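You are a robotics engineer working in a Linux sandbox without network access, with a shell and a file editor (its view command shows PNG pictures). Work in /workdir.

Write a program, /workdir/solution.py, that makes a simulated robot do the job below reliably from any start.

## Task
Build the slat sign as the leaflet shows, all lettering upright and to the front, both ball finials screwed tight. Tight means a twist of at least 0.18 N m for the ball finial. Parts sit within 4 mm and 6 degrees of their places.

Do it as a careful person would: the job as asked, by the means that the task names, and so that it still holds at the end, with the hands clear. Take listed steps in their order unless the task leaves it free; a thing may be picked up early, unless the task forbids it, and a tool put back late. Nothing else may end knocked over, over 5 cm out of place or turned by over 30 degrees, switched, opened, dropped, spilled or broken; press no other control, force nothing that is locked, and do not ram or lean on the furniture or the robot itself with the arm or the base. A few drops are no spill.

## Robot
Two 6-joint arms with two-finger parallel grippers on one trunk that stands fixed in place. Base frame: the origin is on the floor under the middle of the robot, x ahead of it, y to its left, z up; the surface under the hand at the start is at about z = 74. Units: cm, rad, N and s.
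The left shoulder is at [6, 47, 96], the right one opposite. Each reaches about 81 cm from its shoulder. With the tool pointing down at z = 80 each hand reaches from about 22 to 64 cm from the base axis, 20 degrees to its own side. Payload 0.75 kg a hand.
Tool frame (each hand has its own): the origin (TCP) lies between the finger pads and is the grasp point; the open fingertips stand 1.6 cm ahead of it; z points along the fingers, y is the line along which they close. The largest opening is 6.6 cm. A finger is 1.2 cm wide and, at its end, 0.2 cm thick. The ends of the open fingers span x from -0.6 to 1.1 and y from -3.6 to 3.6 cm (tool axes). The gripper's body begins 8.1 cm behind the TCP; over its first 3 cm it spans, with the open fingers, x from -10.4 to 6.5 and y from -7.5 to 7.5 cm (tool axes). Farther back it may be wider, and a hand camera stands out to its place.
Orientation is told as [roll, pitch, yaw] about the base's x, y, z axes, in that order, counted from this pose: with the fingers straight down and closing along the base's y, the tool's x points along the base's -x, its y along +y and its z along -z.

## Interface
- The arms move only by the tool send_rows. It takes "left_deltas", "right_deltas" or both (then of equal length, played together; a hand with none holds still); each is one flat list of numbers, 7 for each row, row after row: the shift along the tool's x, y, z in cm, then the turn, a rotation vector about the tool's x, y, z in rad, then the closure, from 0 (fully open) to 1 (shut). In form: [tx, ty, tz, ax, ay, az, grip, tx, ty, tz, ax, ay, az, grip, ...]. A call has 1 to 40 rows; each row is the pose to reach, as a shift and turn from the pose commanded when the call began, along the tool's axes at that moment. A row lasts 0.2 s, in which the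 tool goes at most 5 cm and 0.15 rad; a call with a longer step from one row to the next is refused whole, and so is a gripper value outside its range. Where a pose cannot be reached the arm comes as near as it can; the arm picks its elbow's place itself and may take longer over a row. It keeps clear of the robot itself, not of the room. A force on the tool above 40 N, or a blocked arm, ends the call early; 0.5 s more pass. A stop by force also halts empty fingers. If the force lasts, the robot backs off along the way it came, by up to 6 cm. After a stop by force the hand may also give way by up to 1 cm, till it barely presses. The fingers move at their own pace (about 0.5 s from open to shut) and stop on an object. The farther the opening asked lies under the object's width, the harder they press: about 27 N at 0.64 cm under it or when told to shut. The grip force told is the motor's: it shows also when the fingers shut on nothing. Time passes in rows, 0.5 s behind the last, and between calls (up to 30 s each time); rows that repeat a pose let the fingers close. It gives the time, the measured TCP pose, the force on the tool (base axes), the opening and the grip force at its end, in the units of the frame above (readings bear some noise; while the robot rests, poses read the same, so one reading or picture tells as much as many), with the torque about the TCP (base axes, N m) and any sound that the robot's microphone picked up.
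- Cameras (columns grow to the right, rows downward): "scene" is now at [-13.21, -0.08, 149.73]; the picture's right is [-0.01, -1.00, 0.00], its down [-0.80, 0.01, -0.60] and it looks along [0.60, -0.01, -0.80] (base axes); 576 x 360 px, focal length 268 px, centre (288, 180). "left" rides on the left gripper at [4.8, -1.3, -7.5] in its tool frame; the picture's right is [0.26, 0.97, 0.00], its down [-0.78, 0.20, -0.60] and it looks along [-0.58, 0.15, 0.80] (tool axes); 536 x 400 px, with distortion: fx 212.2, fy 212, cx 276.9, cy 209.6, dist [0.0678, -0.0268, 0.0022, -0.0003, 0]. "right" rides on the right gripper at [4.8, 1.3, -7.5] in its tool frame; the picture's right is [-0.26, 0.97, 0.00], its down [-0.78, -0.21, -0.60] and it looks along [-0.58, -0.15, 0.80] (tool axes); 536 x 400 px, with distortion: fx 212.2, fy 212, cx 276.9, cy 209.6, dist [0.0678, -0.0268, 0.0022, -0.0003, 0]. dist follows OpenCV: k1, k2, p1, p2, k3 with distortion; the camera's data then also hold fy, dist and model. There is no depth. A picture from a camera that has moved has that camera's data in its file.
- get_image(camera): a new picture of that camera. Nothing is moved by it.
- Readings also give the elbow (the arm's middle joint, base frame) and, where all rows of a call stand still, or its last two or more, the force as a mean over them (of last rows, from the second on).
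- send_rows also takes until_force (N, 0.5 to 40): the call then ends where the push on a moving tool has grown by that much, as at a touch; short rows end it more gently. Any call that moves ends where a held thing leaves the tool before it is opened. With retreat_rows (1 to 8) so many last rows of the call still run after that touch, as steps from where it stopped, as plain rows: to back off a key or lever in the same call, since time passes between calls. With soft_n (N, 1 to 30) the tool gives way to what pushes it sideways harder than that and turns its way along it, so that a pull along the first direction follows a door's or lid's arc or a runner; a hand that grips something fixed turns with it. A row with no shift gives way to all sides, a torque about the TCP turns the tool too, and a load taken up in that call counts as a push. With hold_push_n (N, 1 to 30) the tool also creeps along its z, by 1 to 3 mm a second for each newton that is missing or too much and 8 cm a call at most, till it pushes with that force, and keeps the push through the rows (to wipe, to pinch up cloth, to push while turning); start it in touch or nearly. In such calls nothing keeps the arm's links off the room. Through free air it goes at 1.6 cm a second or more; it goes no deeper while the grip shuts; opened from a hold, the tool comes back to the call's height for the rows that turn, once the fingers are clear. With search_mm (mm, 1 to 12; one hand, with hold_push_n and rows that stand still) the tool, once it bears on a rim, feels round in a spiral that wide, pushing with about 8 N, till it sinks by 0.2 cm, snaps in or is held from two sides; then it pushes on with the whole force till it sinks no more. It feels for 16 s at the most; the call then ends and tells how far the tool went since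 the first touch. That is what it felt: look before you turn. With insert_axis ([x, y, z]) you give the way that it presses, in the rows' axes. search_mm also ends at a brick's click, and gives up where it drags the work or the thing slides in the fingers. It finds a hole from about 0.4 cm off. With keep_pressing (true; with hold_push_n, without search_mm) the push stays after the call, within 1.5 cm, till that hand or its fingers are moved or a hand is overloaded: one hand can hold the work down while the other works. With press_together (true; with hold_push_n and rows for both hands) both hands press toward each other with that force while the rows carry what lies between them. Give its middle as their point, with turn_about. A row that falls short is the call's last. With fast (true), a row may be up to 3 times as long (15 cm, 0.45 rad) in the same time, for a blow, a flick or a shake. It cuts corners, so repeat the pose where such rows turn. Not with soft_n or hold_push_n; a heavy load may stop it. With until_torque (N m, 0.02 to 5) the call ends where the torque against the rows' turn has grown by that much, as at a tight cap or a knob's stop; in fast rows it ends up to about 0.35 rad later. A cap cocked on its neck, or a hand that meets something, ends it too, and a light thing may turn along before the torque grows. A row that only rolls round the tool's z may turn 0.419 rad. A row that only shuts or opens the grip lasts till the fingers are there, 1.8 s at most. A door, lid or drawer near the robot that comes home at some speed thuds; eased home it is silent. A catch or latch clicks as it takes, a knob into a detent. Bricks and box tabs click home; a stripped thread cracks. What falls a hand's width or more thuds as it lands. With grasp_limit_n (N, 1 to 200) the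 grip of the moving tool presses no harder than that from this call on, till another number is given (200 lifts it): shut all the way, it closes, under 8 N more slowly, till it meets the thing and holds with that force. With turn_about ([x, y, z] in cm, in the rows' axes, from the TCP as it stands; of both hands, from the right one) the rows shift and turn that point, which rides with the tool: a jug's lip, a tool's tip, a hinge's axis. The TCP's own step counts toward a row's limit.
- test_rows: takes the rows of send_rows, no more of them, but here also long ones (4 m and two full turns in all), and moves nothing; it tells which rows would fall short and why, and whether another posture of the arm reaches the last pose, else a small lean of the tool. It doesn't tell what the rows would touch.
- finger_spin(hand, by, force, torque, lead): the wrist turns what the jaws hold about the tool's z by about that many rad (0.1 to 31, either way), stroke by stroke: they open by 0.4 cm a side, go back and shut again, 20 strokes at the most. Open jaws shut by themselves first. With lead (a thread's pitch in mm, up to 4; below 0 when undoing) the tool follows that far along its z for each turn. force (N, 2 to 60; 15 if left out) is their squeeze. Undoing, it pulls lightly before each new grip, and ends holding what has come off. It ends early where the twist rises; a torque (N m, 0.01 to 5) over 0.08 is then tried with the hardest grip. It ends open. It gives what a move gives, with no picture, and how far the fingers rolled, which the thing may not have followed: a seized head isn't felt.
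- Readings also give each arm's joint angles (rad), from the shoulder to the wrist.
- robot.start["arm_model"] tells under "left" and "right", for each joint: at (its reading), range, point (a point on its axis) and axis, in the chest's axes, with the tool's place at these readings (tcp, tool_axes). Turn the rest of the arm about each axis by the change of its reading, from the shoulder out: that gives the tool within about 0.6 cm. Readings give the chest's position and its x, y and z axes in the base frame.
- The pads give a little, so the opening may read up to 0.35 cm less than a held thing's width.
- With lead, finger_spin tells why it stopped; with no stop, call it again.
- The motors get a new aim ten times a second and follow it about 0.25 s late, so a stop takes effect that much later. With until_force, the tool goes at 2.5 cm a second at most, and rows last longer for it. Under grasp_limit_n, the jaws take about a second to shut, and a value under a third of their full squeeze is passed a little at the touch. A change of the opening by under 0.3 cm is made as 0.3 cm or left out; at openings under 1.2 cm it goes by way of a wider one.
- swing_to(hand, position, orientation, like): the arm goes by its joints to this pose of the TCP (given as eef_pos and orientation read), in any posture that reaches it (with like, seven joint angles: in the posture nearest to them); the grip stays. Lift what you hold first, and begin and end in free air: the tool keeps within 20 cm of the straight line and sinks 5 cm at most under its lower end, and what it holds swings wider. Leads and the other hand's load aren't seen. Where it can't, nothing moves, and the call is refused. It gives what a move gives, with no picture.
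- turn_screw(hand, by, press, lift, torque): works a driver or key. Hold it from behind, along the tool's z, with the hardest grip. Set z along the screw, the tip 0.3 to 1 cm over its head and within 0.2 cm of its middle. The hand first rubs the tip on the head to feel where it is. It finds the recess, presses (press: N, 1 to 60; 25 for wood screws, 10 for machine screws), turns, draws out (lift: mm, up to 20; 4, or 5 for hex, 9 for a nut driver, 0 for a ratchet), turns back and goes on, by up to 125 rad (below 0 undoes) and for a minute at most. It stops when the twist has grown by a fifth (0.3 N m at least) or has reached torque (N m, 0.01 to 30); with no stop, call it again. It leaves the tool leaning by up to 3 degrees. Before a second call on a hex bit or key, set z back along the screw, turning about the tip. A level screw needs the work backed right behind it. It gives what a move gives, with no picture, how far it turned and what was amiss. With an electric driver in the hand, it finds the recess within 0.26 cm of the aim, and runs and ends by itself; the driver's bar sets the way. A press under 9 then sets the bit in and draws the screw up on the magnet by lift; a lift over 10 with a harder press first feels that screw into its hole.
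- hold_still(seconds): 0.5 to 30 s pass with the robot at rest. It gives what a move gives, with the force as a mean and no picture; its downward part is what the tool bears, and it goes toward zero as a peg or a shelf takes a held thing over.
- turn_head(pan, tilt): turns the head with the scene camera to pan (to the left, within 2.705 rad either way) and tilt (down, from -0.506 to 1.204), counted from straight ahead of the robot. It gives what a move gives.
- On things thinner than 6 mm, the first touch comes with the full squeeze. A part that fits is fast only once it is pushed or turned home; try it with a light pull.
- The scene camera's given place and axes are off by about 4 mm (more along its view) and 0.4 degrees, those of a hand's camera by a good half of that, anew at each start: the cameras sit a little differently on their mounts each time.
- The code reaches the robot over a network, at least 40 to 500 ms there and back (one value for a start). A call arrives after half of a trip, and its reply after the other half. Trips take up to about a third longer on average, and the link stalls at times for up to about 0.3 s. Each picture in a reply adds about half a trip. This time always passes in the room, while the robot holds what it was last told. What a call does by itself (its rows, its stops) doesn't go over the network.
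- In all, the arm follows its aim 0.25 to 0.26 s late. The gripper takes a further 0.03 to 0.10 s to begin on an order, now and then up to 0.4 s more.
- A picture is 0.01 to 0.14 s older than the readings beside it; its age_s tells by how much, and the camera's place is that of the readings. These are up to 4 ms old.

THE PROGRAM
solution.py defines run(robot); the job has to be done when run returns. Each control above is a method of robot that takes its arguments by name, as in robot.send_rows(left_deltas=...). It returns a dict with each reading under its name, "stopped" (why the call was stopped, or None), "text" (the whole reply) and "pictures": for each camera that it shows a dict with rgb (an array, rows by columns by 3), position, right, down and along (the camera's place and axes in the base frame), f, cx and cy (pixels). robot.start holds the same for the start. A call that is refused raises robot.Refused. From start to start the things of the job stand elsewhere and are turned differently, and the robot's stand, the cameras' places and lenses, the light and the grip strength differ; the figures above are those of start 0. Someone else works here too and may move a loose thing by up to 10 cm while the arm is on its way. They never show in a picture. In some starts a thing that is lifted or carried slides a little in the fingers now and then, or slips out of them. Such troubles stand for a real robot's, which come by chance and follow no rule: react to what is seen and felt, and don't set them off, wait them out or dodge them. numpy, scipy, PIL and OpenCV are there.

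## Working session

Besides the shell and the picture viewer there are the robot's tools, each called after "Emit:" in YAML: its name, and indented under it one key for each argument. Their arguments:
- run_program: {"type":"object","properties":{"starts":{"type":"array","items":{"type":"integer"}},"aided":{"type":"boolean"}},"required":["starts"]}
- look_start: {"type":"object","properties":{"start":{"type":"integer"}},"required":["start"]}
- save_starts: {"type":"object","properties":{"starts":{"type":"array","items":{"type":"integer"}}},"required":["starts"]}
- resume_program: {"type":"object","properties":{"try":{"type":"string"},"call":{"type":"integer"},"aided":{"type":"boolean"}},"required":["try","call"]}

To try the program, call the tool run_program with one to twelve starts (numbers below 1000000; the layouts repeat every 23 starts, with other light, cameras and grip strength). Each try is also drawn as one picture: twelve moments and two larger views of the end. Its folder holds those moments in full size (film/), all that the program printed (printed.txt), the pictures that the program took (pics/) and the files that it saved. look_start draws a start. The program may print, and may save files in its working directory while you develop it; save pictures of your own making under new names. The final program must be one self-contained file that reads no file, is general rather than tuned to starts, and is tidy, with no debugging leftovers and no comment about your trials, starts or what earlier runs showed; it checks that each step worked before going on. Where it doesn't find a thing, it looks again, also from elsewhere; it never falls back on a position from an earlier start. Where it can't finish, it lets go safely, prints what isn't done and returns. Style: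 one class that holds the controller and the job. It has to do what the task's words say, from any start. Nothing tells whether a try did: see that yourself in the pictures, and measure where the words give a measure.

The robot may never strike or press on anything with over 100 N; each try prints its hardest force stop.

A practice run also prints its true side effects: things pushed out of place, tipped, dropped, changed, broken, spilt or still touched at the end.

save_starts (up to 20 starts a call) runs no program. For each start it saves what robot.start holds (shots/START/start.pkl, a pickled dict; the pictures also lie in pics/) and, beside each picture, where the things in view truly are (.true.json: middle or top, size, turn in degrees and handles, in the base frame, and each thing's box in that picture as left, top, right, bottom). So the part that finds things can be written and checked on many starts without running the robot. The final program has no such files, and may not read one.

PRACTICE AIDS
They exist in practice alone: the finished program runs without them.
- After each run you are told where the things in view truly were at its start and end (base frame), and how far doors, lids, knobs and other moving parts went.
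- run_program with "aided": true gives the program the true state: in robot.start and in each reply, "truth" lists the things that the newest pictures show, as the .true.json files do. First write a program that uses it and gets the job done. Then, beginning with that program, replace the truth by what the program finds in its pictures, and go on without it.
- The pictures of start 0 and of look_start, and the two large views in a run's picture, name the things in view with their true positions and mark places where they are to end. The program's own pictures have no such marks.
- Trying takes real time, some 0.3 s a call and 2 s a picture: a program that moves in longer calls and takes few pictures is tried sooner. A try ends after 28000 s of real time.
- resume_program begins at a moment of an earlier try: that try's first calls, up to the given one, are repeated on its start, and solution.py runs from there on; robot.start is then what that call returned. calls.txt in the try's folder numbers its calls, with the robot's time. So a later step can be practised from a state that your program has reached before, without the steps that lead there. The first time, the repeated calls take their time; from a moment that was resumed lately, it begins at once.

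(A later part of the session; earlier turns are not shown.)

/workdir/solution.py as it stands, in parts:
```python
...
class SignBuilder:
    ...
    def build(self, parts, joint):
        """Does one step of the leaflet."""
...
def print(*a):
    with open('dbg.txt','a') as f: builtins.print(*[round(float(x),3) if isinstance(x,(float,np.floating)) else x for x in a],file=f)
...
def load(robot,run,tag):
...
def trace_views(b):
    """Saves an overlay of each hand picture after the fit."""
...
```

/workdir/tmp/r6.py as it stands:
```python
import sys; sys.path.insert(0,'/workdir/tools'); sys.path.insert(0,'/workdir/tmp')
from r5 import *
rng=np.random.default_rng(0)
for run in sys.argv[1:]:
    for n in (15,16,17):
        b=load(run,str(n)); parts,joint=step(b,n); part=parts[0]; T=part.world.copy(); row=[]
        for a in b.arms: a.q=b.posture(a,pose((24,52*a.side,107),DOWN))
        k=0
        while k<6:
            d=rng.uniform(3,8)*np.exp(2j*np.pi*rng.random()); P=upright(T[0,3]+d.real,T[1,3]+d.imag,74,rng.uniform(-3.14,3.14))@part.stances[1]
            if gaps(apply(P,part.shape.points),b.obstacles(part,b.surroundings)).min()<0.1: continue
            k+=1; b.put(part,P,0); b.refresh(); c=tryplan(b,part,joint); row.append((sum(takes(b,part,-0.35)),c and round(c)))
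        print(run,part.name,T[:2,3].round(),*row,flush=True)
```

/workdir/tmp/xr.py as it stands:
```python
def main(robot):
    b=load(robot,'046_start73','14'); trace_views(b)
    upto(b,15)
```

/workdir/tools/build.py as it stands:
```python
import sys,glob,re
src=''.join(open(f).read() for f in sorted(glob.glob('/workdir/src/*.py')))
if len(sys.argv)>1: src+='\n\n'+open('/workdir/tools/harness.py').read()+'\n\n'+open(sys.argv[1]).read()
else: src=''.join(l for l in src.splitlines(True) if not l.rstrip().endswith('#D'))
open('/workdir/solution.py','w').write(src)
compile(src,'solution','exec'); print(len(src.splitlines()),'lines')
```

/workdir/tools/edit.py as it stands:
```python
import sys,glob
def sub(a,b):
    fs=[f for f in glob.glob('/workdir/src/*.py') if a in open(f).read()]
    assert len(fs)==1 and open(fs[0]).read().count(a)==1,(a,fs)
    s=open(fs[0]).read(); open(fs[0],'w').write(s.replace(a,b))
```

```bash
cd /workdir && cat > tools/multi.py <<'E'
"""multi.py  'RUN|TAG|stmts' ... -> builds a solution.py that resumes each of them, told apart by the clock"""
import sys,pickle,subprocess,glob,os
out='def main(robot):\n    t=robot.start["clock"]; k=min(CASES,key=lambda c:abs(c[0]-t)); print("case",k[1:3],t-k[0])\n    b=load(robot,k[1],k[2]); trace_views(b); exec(k[3],{**globals(),"b":b,"robot":robot}); builtins.print("built",len(b.built))\nCASES=[\n'
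for a in sys.argv[1:]:
    run,tag,st=a.split('|',2); n,_=pickle.load(open(f'/workdir/runs/{run}/cp_{tag}.pkl','rb'))
    L=pickle.load(open(f'/workdir/runs/{run}/log.pkl','rb'))
    base=n if False else max(pickle.load(open(f,'rb'))[0] for f in glob.glob(f'/workdir/runs/{run}/cp_*.pkl'))
    last=[l for l in open(f'/workdir/runs/{run}/dbg.txt',errors='ignore') if l.startswith('calls')]
    off=int(last[-1].split()[1])-(len(L)-1)
    t=next(e[2]['clock'] for e in L[:n-off+1][::-1] if isinstance(e[2],dict) and 'clock' in e[2])
    out+=f'  ({t},{run!r},{tag!r},{st!r}),\n'; print(run,'call',n,'clock',t)
open('/workdir/tmp/xr.py','w').write(out+']\n'); subprocess.run(['python','tools/build.py','tmp/xr.py'],cwd='/workdir',stdout=subprocess.DEVNULL)
E
python tools/multi.py '048_start100|trouble375|upto(b,6)' '048_start111|trouble916|b.assemble()' '048_start94|on14|upto(b,15)' '048_start97|13|inner=b.thread
b.thread=lambda a,p,j: max(inner(a,p,j),0.65*(j.tries<1))
upto(b,15)' '048_start106|2|p=b.park; c=[0]
def park(a):
    c[0]+=1
    return True if c[0]<2 else p(a)
b.park=park; upto(b,3); b.recover()'
```

```text
048_start100 call 375 clock 791.8
048_start111 call 916 clock 2235.0
048_start94 call 1183 clock 2450.3
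048_start97 call 849 clock 1800.7
048_start106 call 273 clock 626.2
```

Emit:
resume_program:
  try: "048_start100"
  call: 375

```text
start 100: the program ran to its end; ended at 937 s after 47 calls; force stops 0; side effects: none; picture: runs/049_start100/film.png
truly, at the start (base frame, cm): sign foot middle [59.5, -10.4, 75.8], turned -104.0 degrees; grooved post middle [66.6, 16.1, 86.5], turned -87.0 degrees; grooved post middle [67.0, 8.1, 86.5], turned 93.0 degrees; spacer strip middle [36.4, -34.0, 75.6], turned -95.0 degrees; green slat middle [52.5, 12.4, 75.9], turned -90.0 degrees; spacer strip middle [40.3, -34.4, 75.6], turned -95.0 degrees; blue slat middle [40.5, 12.5, 75.9], turned -90.0 degrees; spacer strip middle [44.2, -34.7, 75.6], turned -95.0 degrees; white slat middle [56.5, 12.4, 75.9], turned -90.0 degrees; spacer strip middle [48.1, -35.1, 75.6], turned -95.0 degrees; yellow slat middle [44.5, 12.5, 75.9], turned -90.0 degrees; spacer strip middle [51.9, -35.4, 75.6], turned -95.0 degrees; red slat middle [48.5, 12.4, 75.9], turned -90.0 degrees; cross rail middle [23.4, 9.7, 74.7], turned -89.0 degrees; red star middle [60.5, -40.3, 77.3], turned -108.0 degrees; white star middle [58.4, -47.0, 77.3], turned -108.0 degrees
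truly, at the end (base frame, cm): sign foot middle [30.4, -0.2, 75.8], turned -97.0 degrees; grooved post middle [31.5, 8.6, 86.9], turned -98.0 degrees; grooved post middle [29.4, -9.0, 86.9], turned 83.0 degrees; spacer strip middle [30.4, -0.1, 78.0], turned -97.0 degrees; green slat middle [51.3, 11.4, 75.7], turned -90.0 degrees; spacer strip middle [40.3, -34.4, 75.6], turned -95.0 degrees; blue slat middle [40.3, 12.5, 75.9], turned -91.0 degrees; spacer strip middle [44.2, -34.7, 75.6], turned -95.0 degrees; white slat middle [56.3, 12.4, 75.9], turned -91.0 degrees; spacer strip middle [48.1, -35.1, 75.6], turned -95.0 degrees; yellow slat middle [44.3, 12.5, 75.9], turned -91.0 degrees; spacer strip middle [51.9, -35.4, 75.6], turned -95.0 degrees; red slat middle [48.3, 12.4, 75.9], turned -91.0 degrees; cross rail middle [28.2, 34.1, 74.7], turned 90.0 degrees; red star middle [60.5, -40.3, 77.3], turned -108.0 degrees; white star middle [58.4, -47.0, 77.3], turned -108.0 degrees
.persist(self.build, parts, joint)
    ~~~~~~~~~~~~^^^^^^^^^^^^^^^^^^^^^^^^^^
  File "solution.py", line 2240, in persist
    raise RuntimeError(trouble)
RuntimeError: no hand can take the green slat
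```

Emit:
resume_program:
  try: "048_start106"
  call: 273

```text
start 106: the program ran to its end; ended at 819 s after 71 calls; force stops 0; side effects: none; picture: runs/050_start106/film.png
truly, at the start (base frame, cm): sign foot middle [54.0, 2.1, 75.8], turned -100.0 degrees; grooved post middle [66.4, 26.4, 86.5], turned -54.0 degrees; grooved post middle [71.1, 20.0, 86.5], turned 126.0 degrees; spacer strip middle [41.7, -21.6, 75.6], turned -89.0 degrees; green slat middle [53.1, 27.5, 75.9], turned -86.0 degrees; spacer strip middle [45.6, -21.5, 75.6], turned -89.0 degrees; blue slat middle [41.1, 26.7, 75.9], turned -86.0 degrees; spacer strip middle [49.5, -21.4, 75.6], turned -89.0 degrees; white slat middle [57.1, 27.8, 75.9], turned -86.0 degrees; spacer strip middle [53.4, -21.3, 75.6], turned -89.0 degrees; yellow slat middle [45.1, 27.0, 75.9], turned -86.0 degrees; spacer strip middle [57.3, -21.2, 75.6], turned -89.0 degrees; red slat middle [49.1, 27.3, 75.9], turned -86.0 degrees; cross rail middle [26.4, 0.3, 74.7], turned -84.0 degrees; red star middle [63.5, -24.9, 77.3], turned -91.0 degrees; white star middle [63.4, -31.8, 77.3], turned -91.0 degrees
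truly, at the end (base frame, cm): sign foot middle [32.2, 0.1, 75.8], turned -87.0 degrees; grooved post middle [31.7, 9.0, 86.9], turned -86.0 degrees; grooved post middle [32.7, -8.8, 86.9], turned 93.0 degrees; spacer strip middle [41.7, -21.6, 75.6], turned -89.0 degrees; green slat middle [53.1, 27.5, 75.9], turned -86.0 degrees; spacer strip middle [45.6, -21.5, 75.6], turned -89.0 degrees; blue slat middle [41.1, 26.7, 75.9], turned -86.0 degrees; spacer strip middle [49.5, -21.4, 75.6], turned -89.0 degrees; white slat middle [57.1, 27.8, 75.9], turned -86.0 degrees; spacer strip middle [32.1, 0.1, 78.0], turned -87.0 degrees; yellow slat middle [45.1, 27.0, 75.9], turned -86.0 degrees; spacer strip middle [57.3, -21.2, 75.6], turned -89.0 degrees; red slat middle [49.1, 27.3, 75.9], turned -86.0 degrees; cross rail middle [27.3, 32.2, 74.7], turned -91.0 degrees; red star middle [63.5, -24.9, 77.3], turned -91.0 degrees; white star middle [63.4, -31.8, 77.3], turned -91.0 degrees
built 3
```

Emit:
resume_program:
  try: "048_start97"
  call: 849

```text
start 97: the program ran to its end; ended at 1977 s after 86 calls; force stops 0; side effects: slat post1 is still touched; slat finial0 is still touched; picture: runs/051_start97/film.png
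truly, at the start (base frame, cm): sign foot middle [57.4, 3.1, 75.8], turned -116.0 degrees; grooved post middle [76.0, 30.0, 86.5], turned -111.0 degrees; grooved post middle [73.2, 22.5, 86.5], turned 69.0 degrees; spacer strip middle [42.2, -17.0, 75.6], turned -118.0 degrees; green slat middle [48.2, 26.7, 75.9], turned -80.0 degrees; spacer strip middle [45.7, -18.8, 75.6], turned -118.0 degrees; blue slat middle [36.4, 24.6, 75.9], turned -80.0 degrees; spacer strip middle [49.1, -20.6, 75.6], turned -118.0 degrees; white slat middle [52.2, 27.4, 75.9], turned -80.0 degrees; spacer strip middle [52.6, -22.5, 75.6], turned -118.0 degrees; yellow slat middle [40.3, 25.3, 75.9], turned -80.0 degrees; spacer strip middle [56.1, -24.3, 75.6], turned -118.0 degrees; red slat middle [44.3, 26.0, 75.9], turned -80.0 degrees; cross rail middle [30.7, -4.0, 74.7], turned 89.0 degrees; red star middle [64.1, -21.7, 77.3], turned -89.0 degrees; white star middle [64.2, -28.7, 77.3], turned -89.0 degrees
truly, at the end (base frame, cm): sign foot middle [31.7, -0.7, 75.8], turned -96.0 degrees; grooved post middle [32.7, 8.2, 87.0], turned -96.0 degrees; grooved post middle [30.6, -9.5, 86.9], turned 84.0 degrees; spacer strip middle [31.6, -0.7, 92.8], turned -97.0 degrees; green slat middle [31.8, -0.6, 79.9], turned -97.0 degrees; spacer strip middle [31.7, -0.7, 85.4], turned -97.0 degrees; blue slat middle [31.7, -0.7, 83.6], turned -96.0 degrees; spacer strip middle [31.6, -0.6, 89.1], turned -97.0 degrees; white slat middle [31.7, -0.6, 87.2], turned -97.0 degrees; spacer strip middle [31.8, -0.7, 81.7], turned -97.0 degrees; yellow slat middle [31.6, -0.7, 90.9], turned -97.0 degrees; spacer strip middle [31.8, -0.8, 78.0], turned -97.0 degrees; red slat middle [31.6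, -0.7, 94.6], turned -97.0 degrees; cross rail middle [31.5, -0.8, 97.1], turned 83.0 degrees; red star middle [64.1, -21.7, 77.3], turned -89.0 degrees; white star middle [64.2, -28.7, 77.3], turned -89.0 degrees
75, in joints_for
    x, y, z = np.moveaxis(tool[..., :3, 3] - HAND * tool[..., :3, 2], -1, 0)
                          ~~~~^^^^^^^^^^^^
TypeError: list indices must be integers or slices, not tuple
```

```bash
cd /workdir; cat src/57_handle* src/70_job*
```

```text
    # ------------------------------------------------------------------------ taking the parts

    def hover(self, arm, tool, distance):
        """Goes to about this far behind a tool pose."""
        inward = unit((arm.base.world - tool)[:3, 3] * (1, 1, 0))
        draw, rise = grid([0, 2, 4, 7], [0, 3, -2])
        tools = pose(np.outer(draw, inward) + np.outer(rise, Z)) @ tool @ shift(z=-distance)
        postures = self.posture(arm, tools)
        return any(self.travel(arm, postures[i]) for i in self.choose(
            arm, postures[:, None], draw + np.abs(rise), 0.3, count=3, ignore=[self.surroundings]))

    def come_near(self, arm, part, tool, opening):
        """Nears a part in two stages, and checks at each that it is still there."""
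        self.part = part
        self.park(arm.other)
        self.grip(arm, opening)
        self.unsettle(lineage(part)[-1], 0.5 * NUDGE)
        for distance in (11, 4.5):
            require(self.hover(arm, tool(), distance), f"there is no way to the {part.name}")
            seen = self.shows(self.picture(arm), part)
            print('#', self.robot.n(), 'near' if seen else 'NOT SEEN', part.name, distance, self.shares) #D
            require(seen, f"the {part.name} is not where it was")

    def placings(self, arm, part, ways, opening, seats, costs, rises, **options):
        """The cheapest of these seats and ways of holding at which a hand can set a part down.

        It returns {cost: (seat, way)}. The costs come as a row for each seat.
        """
        seat, way = grid(np.arange(len(seats)), np.arange(len(ways)))
        tools = seats[seat, None] @ ways[way]
        ups = shift(z=np.outer((rises + np.zeros(len(seats)))[seat], [0.15, 0.4, 0.7, 1]))
        paths = self.posture(arm, np.concatenate([tools, ups @ tools[:, 2:]], 1))
        best = self.choose(arm, paths, costs.ravel(), enough=0.6, width=opening,
                           ignore=[part, self.surroundings, *arm.other.body], **options)
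        return {cost + 1e-9 * i: (seat[i], way[i]) for i, cost in best.items()}

    def plan(self, parts, seats, costs, rises, need=0.1):
        """The best (arm, part, hold) to take one of these parts to one of these seats, or None.

        If there is no other way, the fingers may brush what lies beside the part.
        """
        options = {}
        for arm, part in itertools.product(self.arms, parts):
            for holds in part.holds:
                tools, opening = part.world @ holds.taken, holds.opening[0]
                tools = np.concatenate([tools, shift(z=holds.lift[0]) @ tools[:, 2:]], 1)
                takes = self.choose(
                    arm, self.posture(arm, tools), holds.cost, need, enough=0.3, count=200,
                    width=opening, ignore=[self.surroundings, *arm.other.body])
                if takes:
                    holds, totals = some(holds, [*takes]), np.add.outer(costs, [*takes.values()])
                    for cost, (_, way) in self.placings(
                            arm, part, holds.held, opening, seats, totals, rises).items():
                        options[cost] = arm, part, some(holds, way)
        if not options:
            return self.plan(parts, seats, costs, rises, -0.35) if need > 0 else None
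        arm, part, hold = options[min(options)]; self.cost = min(options); print('plan', part.name, arm.name, twist(hold.taken[2] @ pose(TIP)), min(options)) #D
        return options[min(options)]

    def seats_in_reach(self, arm, seats, costs, rises):
        """The best few of these seats for a held part, as it now lies in the hand."""
        part, hold = arm.held, arm.hold
        ways = hold.held @ inv(hold.held[2]) @ inv(part.world) @ arm.hand.world
        best = self.placings(arm, part, ways[None], hold.opening, seats, costs, rises,
                             need=-0.25, stretch=0.04, count=6)
        return [seat for seat, _ in best.values()]

    def close_on(self, arm, part, hold):
        """Goes the last bit to a part and grips it."""
        _, before, grasp = part.world @ hold.taken
        self.settle(arm, arm.hand, before, [TIP], 0.1)
        for _ in range(2):
            tip = apply(arm.hand.world, TIP)
            if length(self.slide(arm, apply(grasp, TIP) - tip, tip)) < 0.15:
                break
        arm.hold = hold
        self.grip(arm, 0)
        print('take', part.name, arm.name, 'short', apply(grasp, TIP) - apply(arm.hand.world, TIP), 'width', arm.width, self.reply[arm.name + '_grasp_force']) #D
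        require(abs(arm.width + 0.15 - hold.width) < 0.4, f"the fingers missed the {part.name}")

    def take(self, arm, part, hold):
        """Grips a part and lifts it till it is seen to be clear of its place."""
        def lowest():
            return apply(part.world, part.shape.points)[:, 2].min()

        self.come_near(arm, part, lambda: part.world @ hold.taken[2], hold.opening)
        self.close_on(arm, part, hold)
        level, part.home = lowest() + hold.lift, (part.parent, part.rest)
        pads = hold.held[2] @ hold.pads
        off = twist(inv(part.world @ pads) @ arm.hand.world @ hold.pads) * (1, 0, 1, 0, 1, 0)
        self.put(arm.grasp, hold.pads, SLIP + hold.roll, arm.hand)
        self.put(part, inv(pads @ untwist(off)), 0, arm.grasp)
        arm.held = part
        for _ in range(3):
            if lowest() < level - 1:
                self.slide(arm, (level - lowest()) * Z, pace=0.8)
                self.look(arm, [part])
                print('#', self.robot.n(), 'held', arm.width, twist(arm.grasp.rest), self.shares) #D

    def let_go(self, arm):
        """Opens the fingers and draws them off what they hold."""
        hold, arm.hold, arm.held = arm.hold, None, None
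        self.grip(arm, hold.opening)
        self.slide(arm, arm.hand.world[:3, :3] @ (inv(hold.held[2]) @ hold.held[0])[:3, 3], pace=1)

    def draw_out(self, arm):
        """Raises a held part till it is clear, tilted if need be. If it cannot, it lets go."""
        part, (tilt, rise) = arm.held, grid([0, 0.15, -0.15, 0.3, -0.3], np.arange(25.0))
        tools = shift(z=rise) @ part.world @ turn(Y, tilt) @ inv(part.world) @ arm.hand.world
        best = self.choose(arm, self.posture(arm, tools)[:, None], rise + 40 * np.abs(tilt), 0.2,
                           stretch=0.04, ignore=[self.surroundings, *arm.other.body])
        if best:
            self.steer(arm, tools[min(best)])
        else:
            self.put(part, part.world, 0)
            part.known = False
            self.let_go(arm)

    def flaws(self, part, arms, places):
        """How far a part at these places is in the foot's way, or beyond these arms' easy reach."""
        points = apply(places, part.shape.balls[:, :3])
        spans = np.min([length((points.mean(1) - arm.base.world[:3, 3])[:, :2]) for arm in arms], 0)
        return (np.maximum(22 - np.abs(points[..., 1] - SITE[1]).min(1), 0)
                + np.maximum(points[..., 0].max(1) - 46, 0) + np.maximum(spans - 50, 0)), spans

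    def berths(self, part, arms, stances, worst=np.inf):
        """The free places on the table for a part in these stances, and their costs."""
        x, y, yaw = grid(np.arange(24, 50, 2.0), np.arange(-44, 42, 2.0), np.arange(12) * np.pi / 6)
        seats = np.concatenate(upright(x, y, TABLE, yaw) @ stances[:, None])
        room = gaps(apply(seats, part.shape.balls[:, :3]), self.obstacles(part)).min(1)
        flaws, spans = self.flaws(part, arms, seats)
        good = (room > 3.2) & (flaws < worst)
        costs = 5 * flaws + 0.2 * spans * (flaws > 0) + 0.2 * np.maximum(32 - seats[:, 0, 3], 0)
        return seats[good], (costs - room.clip(max=6))[good]

    def set_down(self, arm, seats, costs):
        """Sets a held part down at one of these places."""
        part = arm.held
        grasp = inv(part.world) @ arm.hand.world
        reached = (seats[k] for k in self.seats_in_reach(arm, seats, costs, 3)
                   if self.travel(arm, self.posture(arm, shift(z=4) @ seats[k] @ grasp)))
        seat = next(reached, None)
        require(seat is not None, f"there is no way to set the {part.name} down")
        self.look(arm, [part])
        self.settle(arm, part, shift(z=1) @ seat, [0 * Z], 0.4)
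        self.slide(arm, ((seat - part.world)[2, 3] - 0.1) * Z, free=False)
        self.lay(part, part.world, 0.2)
        self.let_go(arm)
        print('set', part.name, xyt(seat), xyt(part.world)) #D
        require(self.shows(self.picture(arm), part), f"the {part.name} did not stay put")

    def move(self, part, seats, costs):
        """Takes a part to one of these places on the table."""
        plan = self.plan([part], seats, costs, 3)
        require(plan, f"no hand can take the {part.name}")
        self.take(*plan)
        self.set_down(plan[0], seats, costs)

    def set_aside(self, part, arms):
        """Stands a part out of the foot's way, where one of these arms reaches it well.

        If no hand can take it all the way, it goes in stages.
        """
        self.empty_hands()
        for _ in range(6):
            worst = self.flaws(part, arms, part.world[None])[0] - 2
            seats, costs = self.berths(part, arms, part.stances[:1], worst)
            if not len(seats):
                return
            self.move(part, seats, costs)

    def empty_hands(self):
        """Puts down what the hands hold, in whatever stance they can, if need be on one end."""
        for arm, pitch in itertools.product(self.arms, (0, 0.4, -0.4, 0.8, -0.8)):
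            if arm.held:
                rests = stances(arm.held.shape, turn(Y, pitch) @ arm.held.stances[:3])
                seats, costs = self.berths(arm.held, [arm], np.r_[rests, shift(z=1.2) @ rests])
                costs = costs + 20 * (seats[:, 2, 3] - seats[:, 2, 2])
                if self.seats_in_reach(arm, seats, costs, 3):
                    self.set_down(arm, seats, costs)
        require(len(self.free_arms()) == 2, "there is no place to put a part down")

    def clear_way(self):
        """Sets the rail aside, and each finial on the side of the arm that is to screw it on."""
        self.finials.sort(key=lambda part: -part.world[1, 3])
        self.persist(self.set_aside, self.rail, self.arms)
        self.persist(self.set_aside, self.finials[1], [self.right])
        self.persist(self.set_aside, self.finials[0], [self.left])

    # ---------------------------------------------------------------------- fitting the parts

    def doubt_after_look(self, arm, part, joint):
        """The variance that an arm's picture would leave in how a part lies to its supports."""
        nodes = [part, *joint.supports]
        motions = np.array([self.motion(node) for node in nodes]) - self.motion(arm.camera)
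        misses = np.concatenate([
            np.c_[np.eye(3), np.cross(place, np.eye(3))] * [[1], [1], [0.5]]
            @ (motions[0] - motions[1 + np.argmin([gaps(place, [node]) for node in nodes[1:]])])
            for place in apply(part.world, joint.points)])
        marks, rows = marks_of(arm.view, nodes, self.blockers()), np.zeros((0, len(self.cov)))
        if len(marks.owner):
            rows = np.einsum("nk,nka,nam->nm", marks.normals * np.sqrt(marks.trust)[:, None],
                             trace(arm.view, marks)[1], motions[marks.owner], optimize=True)
        across = misses @ self.cov @ rows.T
        return np.trace(misses @ self.cov @ misses.T - across @ np.linalg.solve(
            np.eye(len(rows)) + rows @ self.cov @ rows.T, across.T))

    def vantages(self, arm, part, joint):
        """Postures for an arm, sorted by how well they show a part, also once it has entered."""
        holder, stops, goal = arm.other, [arm.other.q], part.world
        if holder.held:
            goal = shift(z=joint.path[-1][2]) @ self.entry(joint)
            stops.append(self.posture(holder, goal @ inv(part.world) @ holder.hand.world))
        places = apply((part.world + goal) / 2, joint.points)
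        aim, heading, lean, spin, distance = grid(
            np.arange(len(places) + 1), np.arange(0, 360, 20) * DEG, np.arange(40, 90, 15) * DEG,
            np.arange(4) * np.pi / 2, [14, 18, 23])
        targets = np.r_[places, [places.mean(0)]][aim]
        eyes = pose(targets) @ leaning(heading, lean, spin) @ shift(z=-distance)
        postures = self.posture(arm, eyes @ turn(Y, 12 * DEG) @ pose(-arm.lens[:3, 3]))
        costs = (0.1 * distance + 0.5 * np.abs(postures[:, [3, 5]]).sum(1)
                 + 3 * self.random.random(len(aim))
                 + np.maximum(10 - gaps(eyes[:, :3, 3], [part, *joint.supports]), 0))
        options = list(self.choose(arm, postures[:, None], costs, need=1.2, enough=2, count=30))
        postures = postures[options]
        q, cov, doubts = arm.q, self.cov.copy(), np.zeros(len(postures))
        for node in (arm.hand, holder.hand):
            self.loosen(node, WOBBLE)
        for holder.q, (k, arm.q) in itertools.product(stops, enumerate(postures)):
            self.refresh()
            crowded = self.clearance(arm, arm.q)[0] < 0.5
            doubts[k] += self.doubt_after_look(arm, part, joint) + crowded
        arm.q, holder.q, self.cov = q, stops[0], cov
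        self.refresh()
        if options: print('vantage', np.sqrt(np.sort(doubts)[[0, len(doubts) // 2]] / len(places) / len(stops)) * 10, [round(v[options[np.argmin(doubts)]]) for v in (aim, heading / DEG, lean / DEG, spin / DEG, distance)]) #D
        return postures[np.argsort(doubts)]

    def misses(self, part, joint, frame):
        """How far the points of a part that count lie from their places at a frame, in its axes."""
        return apply(inv(frame) @ part.world, joint.points) - joint.points

    def watch(self, arm, part, joint):
        """Looks at a part and its supports; tells whether they show as expected."""
        for post in self.posts:
            if among(post, joint.supports):
                self.loosen(post, [0, 0, 0, 0.002, 0.002, 0])
        seen = self.look(arm, [part, *joint.supports])
        print('#', self.robot.n(), 'seen', len(seen), self.misses(part, joint, joint.seat() @ joint.way).round(2).tolist(), doubt(self, part, joint.supports[0])[:3] * 10, self.shares) #D
        return among(part, seen) and len(seen) > 1

    def rounds(self, arm, part, joint):
        """Takes an arm to a few of the best vantages in turn."""
        best = self.vantages(arm, part, joint)[:12]
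        return itertools.islice((q for q in best if self.travel(arm, q)), 4)

    def entry(self, joint, tilted=False):
        """The pose at which a part begins to go in; a strip goes in tilted, with one end first."""
        entry = pose(joint.dither) @ joint.seat() @ shift(z=joint.depth) @ joint.way
        return entry @ joint.flip @ joint.tilt @ joint.flip if tilted else entry

    def lies_well(self, arm):
        """Tells whether a held part has not turned much between the pads."""
        return abs(twist(arm.grasp.rest)[4]) < 0.4
< truncated lines 266-320 >
...e), joint.points).mean(0)
        axes = (self.entry(joint) @ joint.flip)[:3, :3]
        for point in joint.path:
            goal = start + axes @ (point + narrow * (point[0] > 0) * X)
            for _ in range(1 if point is joint.path[-1] else 3):
                middle = apply(part.world, joint.points).mean(0)
                short = self.slide(arm, goal - middle, middle, 0.25, free=False)
                print('   path', short, self.reply[arm.name + '_ft_force']) #D
                if length(short * (1, 1, 0.4)) < 0.14:
                    break
        return -short[2]

    def has_caught(self, arm, finial):
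        """Tries a finial with a short pull. If the rail comes along, it is pushed back."""
        self.slide(arm, 0.6 * Z, free=False)
        view, cov = self.picture(arm.other), self.cov.copy()
        self.loosen(self.rail, [0, 0, 0.3, 0, 0.03, 0])
        fit, self.cov = self.best_fit(view, [self.rail]), cov
        end = apply(inv(self.rail.world), finial.world[:3, 3]) * X
        print('pull', fit and (fit.shares, apply(untwist(fit.errors[self.rail.slot]), end)), self.reply[arm.name + '_ft_force']) #D
        if not fit or apply(untwist(fit.errors[self.rail.slot]), end)[2] < 0.22:
            return False
        self.slide(arm, -0.7 * Z, free=False)
        return True

    def enter(self, arm, part, joint):
        """Starts a part into its place. Tight fits are first seen from two sides.

        After two misses, the aim wanders round the place in a spiral.
        """
        self.grip(arm.other, OPEN)
        unseen, part.home = 0, (joint.parent, inv(joint.parent.world) @ joint.seat() @ joint.way)
        for attempt in range(12):
            spread = np.clip(0.05 * (joint.tries - 1), 0, 0.15)
            joint.dither = spread * rot(2.4 * joint.tries * Z)[0]
            miss = self.line_up(arm, part, joint)
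            unseen = unseen + 1 if miss is None else 0
            require(unseen < 2, f"the {part.name} and its place do not show")
            if unseen or miss > 3 * joint.play or (attempt == 0 and joint.play < 0.07):
                continue
            short = self.thread(arm, part, joint)
            self.loosen(arm.grasp, SLIP)
            seen = self.watch(arm.other, part, joint)
            misses = self.misses(part, joint, self.entry(joint))
            print('in', attempt, -misses[:, 2]) #D
            if (seen and short < 0.6 and -misses[:, 2].max() > min(0.4, 0.7 * joint.depth)
                    and length(misses[:, :2]).max() < 0.6):
                return
            if among(part, self.finials) and self.has_caught(arm, part):
                return
            joint.tries += 1
            depth = max(-self.misses(part, joint, self.entry(joint))[:, 2].min(), 0)
            self.slide(arm, (depth + joint.over + 0.3 - 0.3 * joint.path[-1][2]) * Z, free=False)
        raise RuntimeError(f"the {part.name} does not go in")

    def seat(self, arm, part, joint):
        """Lowers a part that has entered, pushes it home or lets it slide there, and checks it."""
        goal = joint.seat() @ joint.way @ shift(z=joint.drop)
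        if joint.over > STUD:
            self.park(arm.other)
            self.steer(arm, shift(z=0.4) @ goal @ inv(part.world) @ arm.hand.world)
        middle = apply(part.world, joint.points).mean(0)
        self.slide(arm, (apply(goal, joint.points).mean(0) - middle) * Z, middle, 0.3, free=False)
        print('down', self.reply[arm.name + '_ft_force'], self.misses(part, joint, goal).round(2).tolist()) #D
        if joint.push:
            self.press(arm, -joint.push * Z, middle)
            print('push', self.reply[arm.name + '_ft_force'], self.misses(part, joint, goal).round(2).tolist()) #D
            self.press(arm, -2 * Z, middle)
        self.loosen(arm.grasp, SLIP)
        self.watch(arm, part, joint)
        print('home', self.misses(part, joint, goal).round(2).tolist()) #D
        require(self.misses(part, joint, goal)[:, 2].max() < min(0.65 * joint.depth, 2.5),
                f"the {part.name} stuck on its way")
        rest = inv(joint.parent.world) @ joint.seat() @ joint.way
        self.put(part, rest, joint.sigma, joint.parent)
        self.let_go(arm)
        require(any(self.shows(self.picture(arm), part) for _ in self.rounds(arm, part, joint)),
                f"the {part.name} is not in its place")
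        print('after', twist(inv(joint.seat() @ joint.way) @ part.world) * np.repeat([1, 1 / DEG], 3)) #D

    def mount(self, parts, joint):
        """Sets one of these parts in its place and returns it; goes on where a mishap left off."""
        for part in parts:
            if part.parent is joint.parent:
                return part
        if len(self.free_arms()) == 2:
            plan = self.plan(parts, *self.seats_of(joint))
            if not plan:
                self.move(parts[0], *self.berths(parts[0], self.arms, parts[0].stances))
            require(plan, f"no hand can take the {parts[0].name} straight to its place")
            self.take(*plan)
        arm, = (arm for arm in self.arms if arm.held)
        self.carry(arm, self.part, joint)
        self.enter(arm, self.part, joint)
        self.seat(arm, self.part, joint)
        return self.part

    def steady(self, arm, post):
        """Grips a post of the sign from outside."""
        holds, = post.holds
        best = self.choose(arm, self.posture(arm, post.world @ holds.held), holds.cost,
                           width=holds.opening[0])
        require(best, "no hand can hold the sign")
        hold = some(holds, *best)
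        self.grip(arm, hold.opening)
        require(self.hover(arm, post.world @ hold.held[2], 5) and self.look(arm, [post, self.foot]),
                "there is no way to hold the sign")
        self.close_on(arm, post, hold)

    def regrip(self, arm, finial, bear):
        """Rolls the open fingers back, and shuts them round the axis of a finial on its stud.

        Till the thread has surely caught, the hand is to bear down on it lightly.
        """
        def miss():
            return apply(finial.world, BALL) - arm.hand.world[:3, 3]

        self.grip(arm, 5.2)
        if length(miss()[:2]) > 0.6 and miss()[2] > -2:
            self.slide(arm, 3 * Z)
        self.roll(arm, arm.side * arm.q[5] - STROKE / 2)
        self.loosen(self.foot, [0.05, 0.05, 0, 0, 0, 0.004])
        self.loosen(finial.parent, [0, 0, 0, 0.003, 0.003, 0])
        self.loosen(finial, [0.02, 0.02, 0.1, 0.003, 0.003, 0])
        if not among(finial, self.look(arm, [finial, finial.parent, self.rail])):
            return False
        for _ in range(4):
            if length(miss() * (1, 1, 0.5)) > 0.12:
                self.slide(arm, miss())
        self.grip(arm, 0)
        if bear:
            self.send(arm, [shift(z=-0.4) @ arm.aim])
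        print('#', self.robot.n(), 'regrip', miss(), arm.width, finial.rest[2, 3] - POST_HEIGHT - RAIL_HEIGHT, self.shares) #D
        return arm.width > 2.2

    def stroke(self, arm, idle):
        """Rolls the wrist on till its range ends, the twist is ample or the grip slips.

        It returns the greatest twist over the idle torques, read while the finial ran freely.
        """
        twists, peak, left = [0.0], 0.0, STROKE
        while left > 0.2 and peak < AMPLE_TWIST:
            step = 0.3 if twists[-1] < 0.06 else 0.07
            if step > 0.1:
                start = arm.hand.world[:3, 3]
            done = self.roll(arm, step)
            torque = -arm.hand.world[:3, 2] @ self.reply[arm.name + "_torque"]
            if step > 0.1:
                idle.append(torque)
            twists.append(torque - min(np.median(idle), MOST_IDLE))
            peak = max(peak, np.mean(twists[-2:]))
            left = min(left - step, 1.5 if peak > 0.15 else STROKE)
            if not done or twists[-1] < peak - 0.12 or length(arm.hand.world[:3, 3] - start) > 0.25:
                break
        print('   stroke', peak, np.median(idle), arm.q[5], np.array(twists[1:]) if peak > 0.07 else '', arm.hand.world[:3, 3] - start) #D
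        return peak

    def screw(self, finial):
        """Turns a finial tight stroke by stroke, while the other hand holds the sign."""
        far, = (post for post in self.posts if post is not finial.parent)
        arm = min(self.arms, key=lambda arm: length((arm.base.world - finial.world)[:3, 3]))
        self.park(arm.other)
        goal = self.posture(arm, finial.world @ pose(BALL + 4 * Z, DOWN))
        require(self.travel(arm, np.r_[goal[:5], arm.side * STROKE / 2]),
                "no hand reaches the finial from above")
        self.steady(arm.other, far)
        idle, peaks, failures = [], [0.0], 0
        while (len(peaks) < 18 and failures < 4 and max(peaks) < AMPLE_TWIST
               and (np.array(peaks) > 0.15).sum() < 4):
            if self.regrip(arm, finial, len(peaks) < 3):
                peaks.append(self.stroke(arm, idle))
            else:
                failures += 1
        self.grip(arm, 5.2)
        self.slide(arm, 4 * Z, pace=1)
        self.let_go(arm.other)
        require(max(peaks) > TIGHT + 0.01, "a finial is not tight")

    def gate(self):
        """The frame midway between the tops of the two posts."""
        left, right = sorted((apply(post.world, POST_HEIGHT * Z) for post in self.posts),
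                             key=lambda point: point @ self.foot.world[:3, 0])
        return upright(*(left + right) / 2, np.arctan2(*(right - left)[1::-1]))

    def steps(self):
        """The leaflet's steps, each as the parts that will do and the joint for one of them."""
        def joint(parent, seat, depth, points, play, sigma, over=0.4, **extra):
            return SimpleNamespace(**{
                "parent": parent, "seat": seat, "depth": depth, "points": np.array(points, float),
                "play": play, "sigma": sigma, "supports": [parent], "ways": np.eye(4)[None],
                "over": over, "rise": depth + over + 2, "tilt": np.eye(4), "path": [-Z],
                "push": 0, "tries": 0, "dither": 0 * Z, **extra})

        foot, rail, flips = self.foot, self.rail, turn(Z, [0, np.pi])
        for x, yaw in ((-POST_X, 0), (POST_X, np.pi)):
            yield self.posts, joint(
                foot, lambda: foot.world @ upright(x, 0, FOOT_HEIGHT, yaw), TENON, [-TENON * Z],
                0.06, [0.03, 0.03, 0.05, 0.01, 0.01, 0.02], push=12)
        depth, drops = POST_HEIGHT, shift(z=np.arange(0.2, 13, 0.7))
        either_way = np.concatenate(drops[:, None] @ flips)
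        for slat in self.slats:
            for parts, height, ways in ((self.spacers, SPACER_HEIGHT, either_way),
                                        ([slat], SLAT_HEIGHT, drops)):
                yield parts, joint(
                    foot, lambda: self.gate() @ shift(z=-depth), depth, [-8.4 * X, 8.4 * X], 0.12,
                    [0.1, 0.1, 0.2, 0.015, 0.015, 0.004], supports=self.posts, ways=ways,
                    over=STUD + 0.4, tilt=shift(8.4) @ turn(Y, 4 * DEG) @ shift(-8.4),
                    path=[(0, 0, 0.6), (-0.3, 0, -0.4), (0.28, 0, -0.7), (0.25, 0, -2.1)])
                depth -= height
        yield [rail], joint(
            foot, self.gate, STUD, [-POST_X * X, POST_X * X], 0.08,
            [0.1, 0.1, 0.1, 0.01, 0.005, 0.008], supports=self.posts, ways=flips, push=8)
        for post in self.posts:
            yield self.finials, joint(
                post, lambda: post.world @ shift(z=POST_HEIGHT + STUD - 0.3), 0.3, [0 * Z], 0.06,
                [0.05, 0.05, 0.2, 0.01, 0.01, 0], supports=[post, rail], over=0.3, path=[-0.55 * Z],
                ways=turn(Z, np.arange(8) * np.pi / 4))
        for star, x in zip(self.stars, (-STAR_PITCH, 0, STAR_PITCH)):
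            yield [star], joint(
                rail, lambda: self.front(rail) @ shift(x, 0, RAIL_HEIGHT), 1.1, [-1.1 * Z], 0.05,
                [0.03, 0.03, 0.1, 0.02, 0.02, 0.04], over=0.25, path=[-0.85 * Z], push=10)

    def front(self, part):
        """The frame of a part that is the same both ways round, turned to face as the foot does."""
        return part.world @ turn(Z, np.pi * (part.world[:3, 0] @ self.foot.world[:3, 0] < 0))

    def build(self, parts, joint):
        """Does one step of the leaflet."""
        if not self.built and not self.children(self.foot):
            self.haul_foot()
            save(self, 'haul'); print('foot', xyt(self.foot.world)) #D
        part = self.mount([part for part in parts if not among(part, self.built)], joint)
        if among(part, self.finials):
            save(self, f'on{len(self.built)}') #D
            self.screw(part)
        self.built.append(part)
        save(self, f'{len(self.built)}') #D

    def draw_back(self):
        for arm in self.free_arms():
            if arm.hold:
                self.let_go(arm)
        for arm in self.arms:
            if arm.held:
                self.draw_out(arm)
        for arm in self.arms + self.arms[:1]:
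            if self.park(arm):
                self.anchor(arm, arm.aim)

    def recover(self):
        """Draws the hands back after a mishap, and makes sure of the foot and the part in work."""
        self.draw_back()
        for part in self.built:
            self.loosen(part, [0.05, 0.05, 0, 0.008, 0.008, 0])
        if self.part is not self.foot and not any(arm.held for arm in self.arms):
            self.seek(self.part)
        if not self.built or any(arm.held for arm in self.arms):
            self.seek(self.foot)

    def persist(self, step, *arguments):
        """Runs a step, and after a mishap runs it again, a few times."""
        for attempt in range(6):
            self.stops = 0
            try:
                if attempt:
                    self.recover()
                return step(*arguments)
            except (RuntimeError, self.robot.Refused) as error:
                trouble = str(error)
                print('#', self.robot.n(), 'TROUBLE', trouble); save(self, f'trouble{self.robot.n()}') #D
        raise RuntimeError(trouble)

    def assemble(self):
        done = len(self.built) #D
        for parts, joint in self.steps():
            if (done := done - 1) >= 0: continue #D
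            self.persist(self.build, parts, joint)

    def work(self):
        try:
            self.survey()
            save(self, 'survey') #D
            self.clear_way()
            save(self, 'clear') #D
            self.assemble()
            print("The sign is built.")
        except Exception as error:
            print(traceback.format_exc()) #D
            save(self, 'fail') #D
            left = [part.name for part in self.parts[1:] if not among(part, self.built)]
            print(f"The sign is not finished: {error}. Still to be done: {', '.join(left)}.")
        for step in (self.draw_back, self.empty_hands, self.draw_back):
            try:
                step()
            except Exception as error:
                print(f"On leaving the work: {error}.")


def run(robot):
    SignBuilder(robot).work()
```

```bash
cd /workdir; ls runs | tail -5; tail -n 30 runs/051_start97/dbg.txt | cut -c1-220; echo ----; head -n 30 runs/050_start106/dbg.txt | cut -c1-200; echo ---; tail -n 20 runs/049_start100/dbg.txt | cut -c1-220
```

```text
048_start97
048_start98
049_start100
050_start106
051_start97
take post right short [ 0.12  0.   -0.01] width 2.34 32.3
ins.print("built",len(b.built))
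                                             ~~~~^^^^^^^^^^^^^^^^^^^^^^^^^^^^^^^^^^^^^^^^
  File "<string>", line 3, in <module>
  File "solution.py", line 2344, in upto
    b.assemble()
    ~~~~~~~~~~^^
  File "solution.py", line 2246, in assemble
    self.persist(self.build, parts, joint)
    ~~~~~~~~~~~~^^^^^^^^^^^^^^^^^^^^^^^^^^
  File "solution.py", line 2236, in persist
    return step(*arguments)
  File "solution.py", line 2204, in build
    self.screw(part)
    ~~~~~~~~~~^^^^^^
  File "solution.py", line 2139, in screw
    if self.regrip(arm, finial, len(peaks) < 3):
       ~~~~~~~~~~~^^^^^^^^^^^^^^^^^^^^^^^^^^^^^
  File "solution.py", line 2101, in regrip
    self.send(arm, [shift(z=-0.4) @ arm.aim])
    ~~~~~~~~~^^^^^^^^^^^^^^^^^^^^^^^^^^^^^^^^
  File "solution.py", line 1290, in send
    require(leeway(joints_for(arm.side, aims)).min() > -0.07, "a move is out of reach")
                   ~~~~~~~~~~^^^^^^^^^^^^^^^^
  File "solution.py", line 175, in joints_for
    x, y, z = np.moveaxis(tool[..., :3, 3] - HAND * tool[..., :3, 2], -1, 0)
                          ~~~~^^^^^^^^^^^^
TypeError: list indices must be integers or slices, not tuple

calls 935 cpu 11
----
case ('048_start106', '2') 0.3
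plan spacer right [-3.8   0.    0.15 -3.05  0.    0.73] 29.382
# 277 near spacer 11 (1, array([0.81, 0.76, 0.71, 0.89, 0.79]), array([104, 112,  79,  39, 140]))
# 280 near spacer 4.5 (1, array([0.94, 0.61, 0.61, 0.78, 0.95]), array([ 67,  68,  74,  59, 111]))
take spacer right short [ 0.09 -0.01  0.01] width 0.7 22.0
# 286 held 0.7 [ 0.26 -0.    1.61 -0.    0.   -0.  ] (0, array([0.66]), array([51]))
# 287 send_rows right hand out of reach, approached as far as the arm can: row 26 (row 26: the arm would meet the other arm; short by 0.5 cm and 0.017 rad)
# 288 TROUBLE there is no way to place the spacer
== checkpoint trouble288 call 288 cpu 7
# 301 sought foot [32.6   0.17 74.   -0.    0.   -1.51] None
# 305 seen 2 [[-0.01, -0.14, 26.08], [-0.05, -0.02, 24.9]] [2.48 1.06 1.32] (1, array([0.67, 0.77, 0.  ]), array([43, 74,  0]))
vantage [2.24 2.67] [2, 240, 55, 270, 23]
# 310 seen 3 [[-0.37, -0.09, 26.06], [-0.41, -0.03, 24.85]] [0.53 0.7  0.56] (3, array([0.87, 0.76, 0.79]), array([129, 160, 177]))
# 315 seen 2 [[0.01, 0.04, 22.55], [-0.03, -0.01, 21.42]] [0.89 0.61 0.84] (1, array([0.7 , 0.84, 0.  ]), array([50, 59,  0]))
# 317 seen 3 [[-0.03, 0.03, 22.57], [-0.07, -0.0, 21.44]] [0.41 0.59 0.53] (1, array([0.74, 0.76, 0.77]), array([120, 162, 176]))
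   path [-0.04  0.02  0.06] [3.9, 3.9, 1.8]
   path [-0.07 -0.05 -0.01] [0.8, 0.9, 3.1]
   path [ 0.08 -0.02  0.16] [4.6, 7.4, 1.2]
   path [-0.01 -0.03  0.06] [0.7, 2.0, 2.2]
# 323 seen 3 [[0.27, -0.05, 17.79], [0.21, 0.03, 16.34]] [1.75 0.96 1.31] (3, array([0.78, 0.78, 0.76]), array([ 60, 163, 145]))
in 0 [0.91 2.36]
down [1.8, 1.8, 3.0] [[-0.1, -0.03, 0.02], [-0.1, 0.13, -0.13]]
# 329 seen 2 [[-0.07, -0.04, 7.2], [-0.08, 0.14, 7.03]] [2.32 0.61 1.2 ] (0, array([0.68, 0.54, 0.  ]), array([53,  8,  0]))
home [[-0.08, -0.04, -0.0], [-0.08, 0.13, -0.17]]
vantage [1.48 1.58] [2, 20, 55, 0, 18]
after [ 0.02 -0.06 -0.12  0.98 -0.01 -0.02]
== checkpoint 3 call 334 cpu 14
# 344 sought spacer [32.59  0.09 77.53  0.01 -0.01 -1.51] foot
calls 344 cpu 15
---
== checkpoint trouble422 call 422 cpu 23
Traceback (most recent call last):
  File "solution.py", line 2332, in run
    try: main(r)
         ~~~~^^^
  File "solution.py", line 2352, in main
    b=load(robot,k[1],k[2]); trace_views(b); exec(k[3],{**globals(),"b":b,"robot":robot}); builtins.print("built",len(b.built))
                                             ~~~~^^^^^^^^^^^^^^^^^^^^^^^^^^^^^^^^^^^^^^^^
  File "<string>", line 1, in <module>
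  File "solution.py", line 2344, in upto
    b.assemble()
    ~~~~~~~~~~^^
  File "solution.py", line 2246, in assemble
    self.persist(self.build, parts, joint)
    ~~~~~~~~~~~~^^^^^^^^^^^^^^^^^^^^^^^^^^
  File "solution.py", line 2240, in persist
    raise RuntimeError(trouble)
RuntimeError: no hand can take the green slat

calls 422 cpu 22
```

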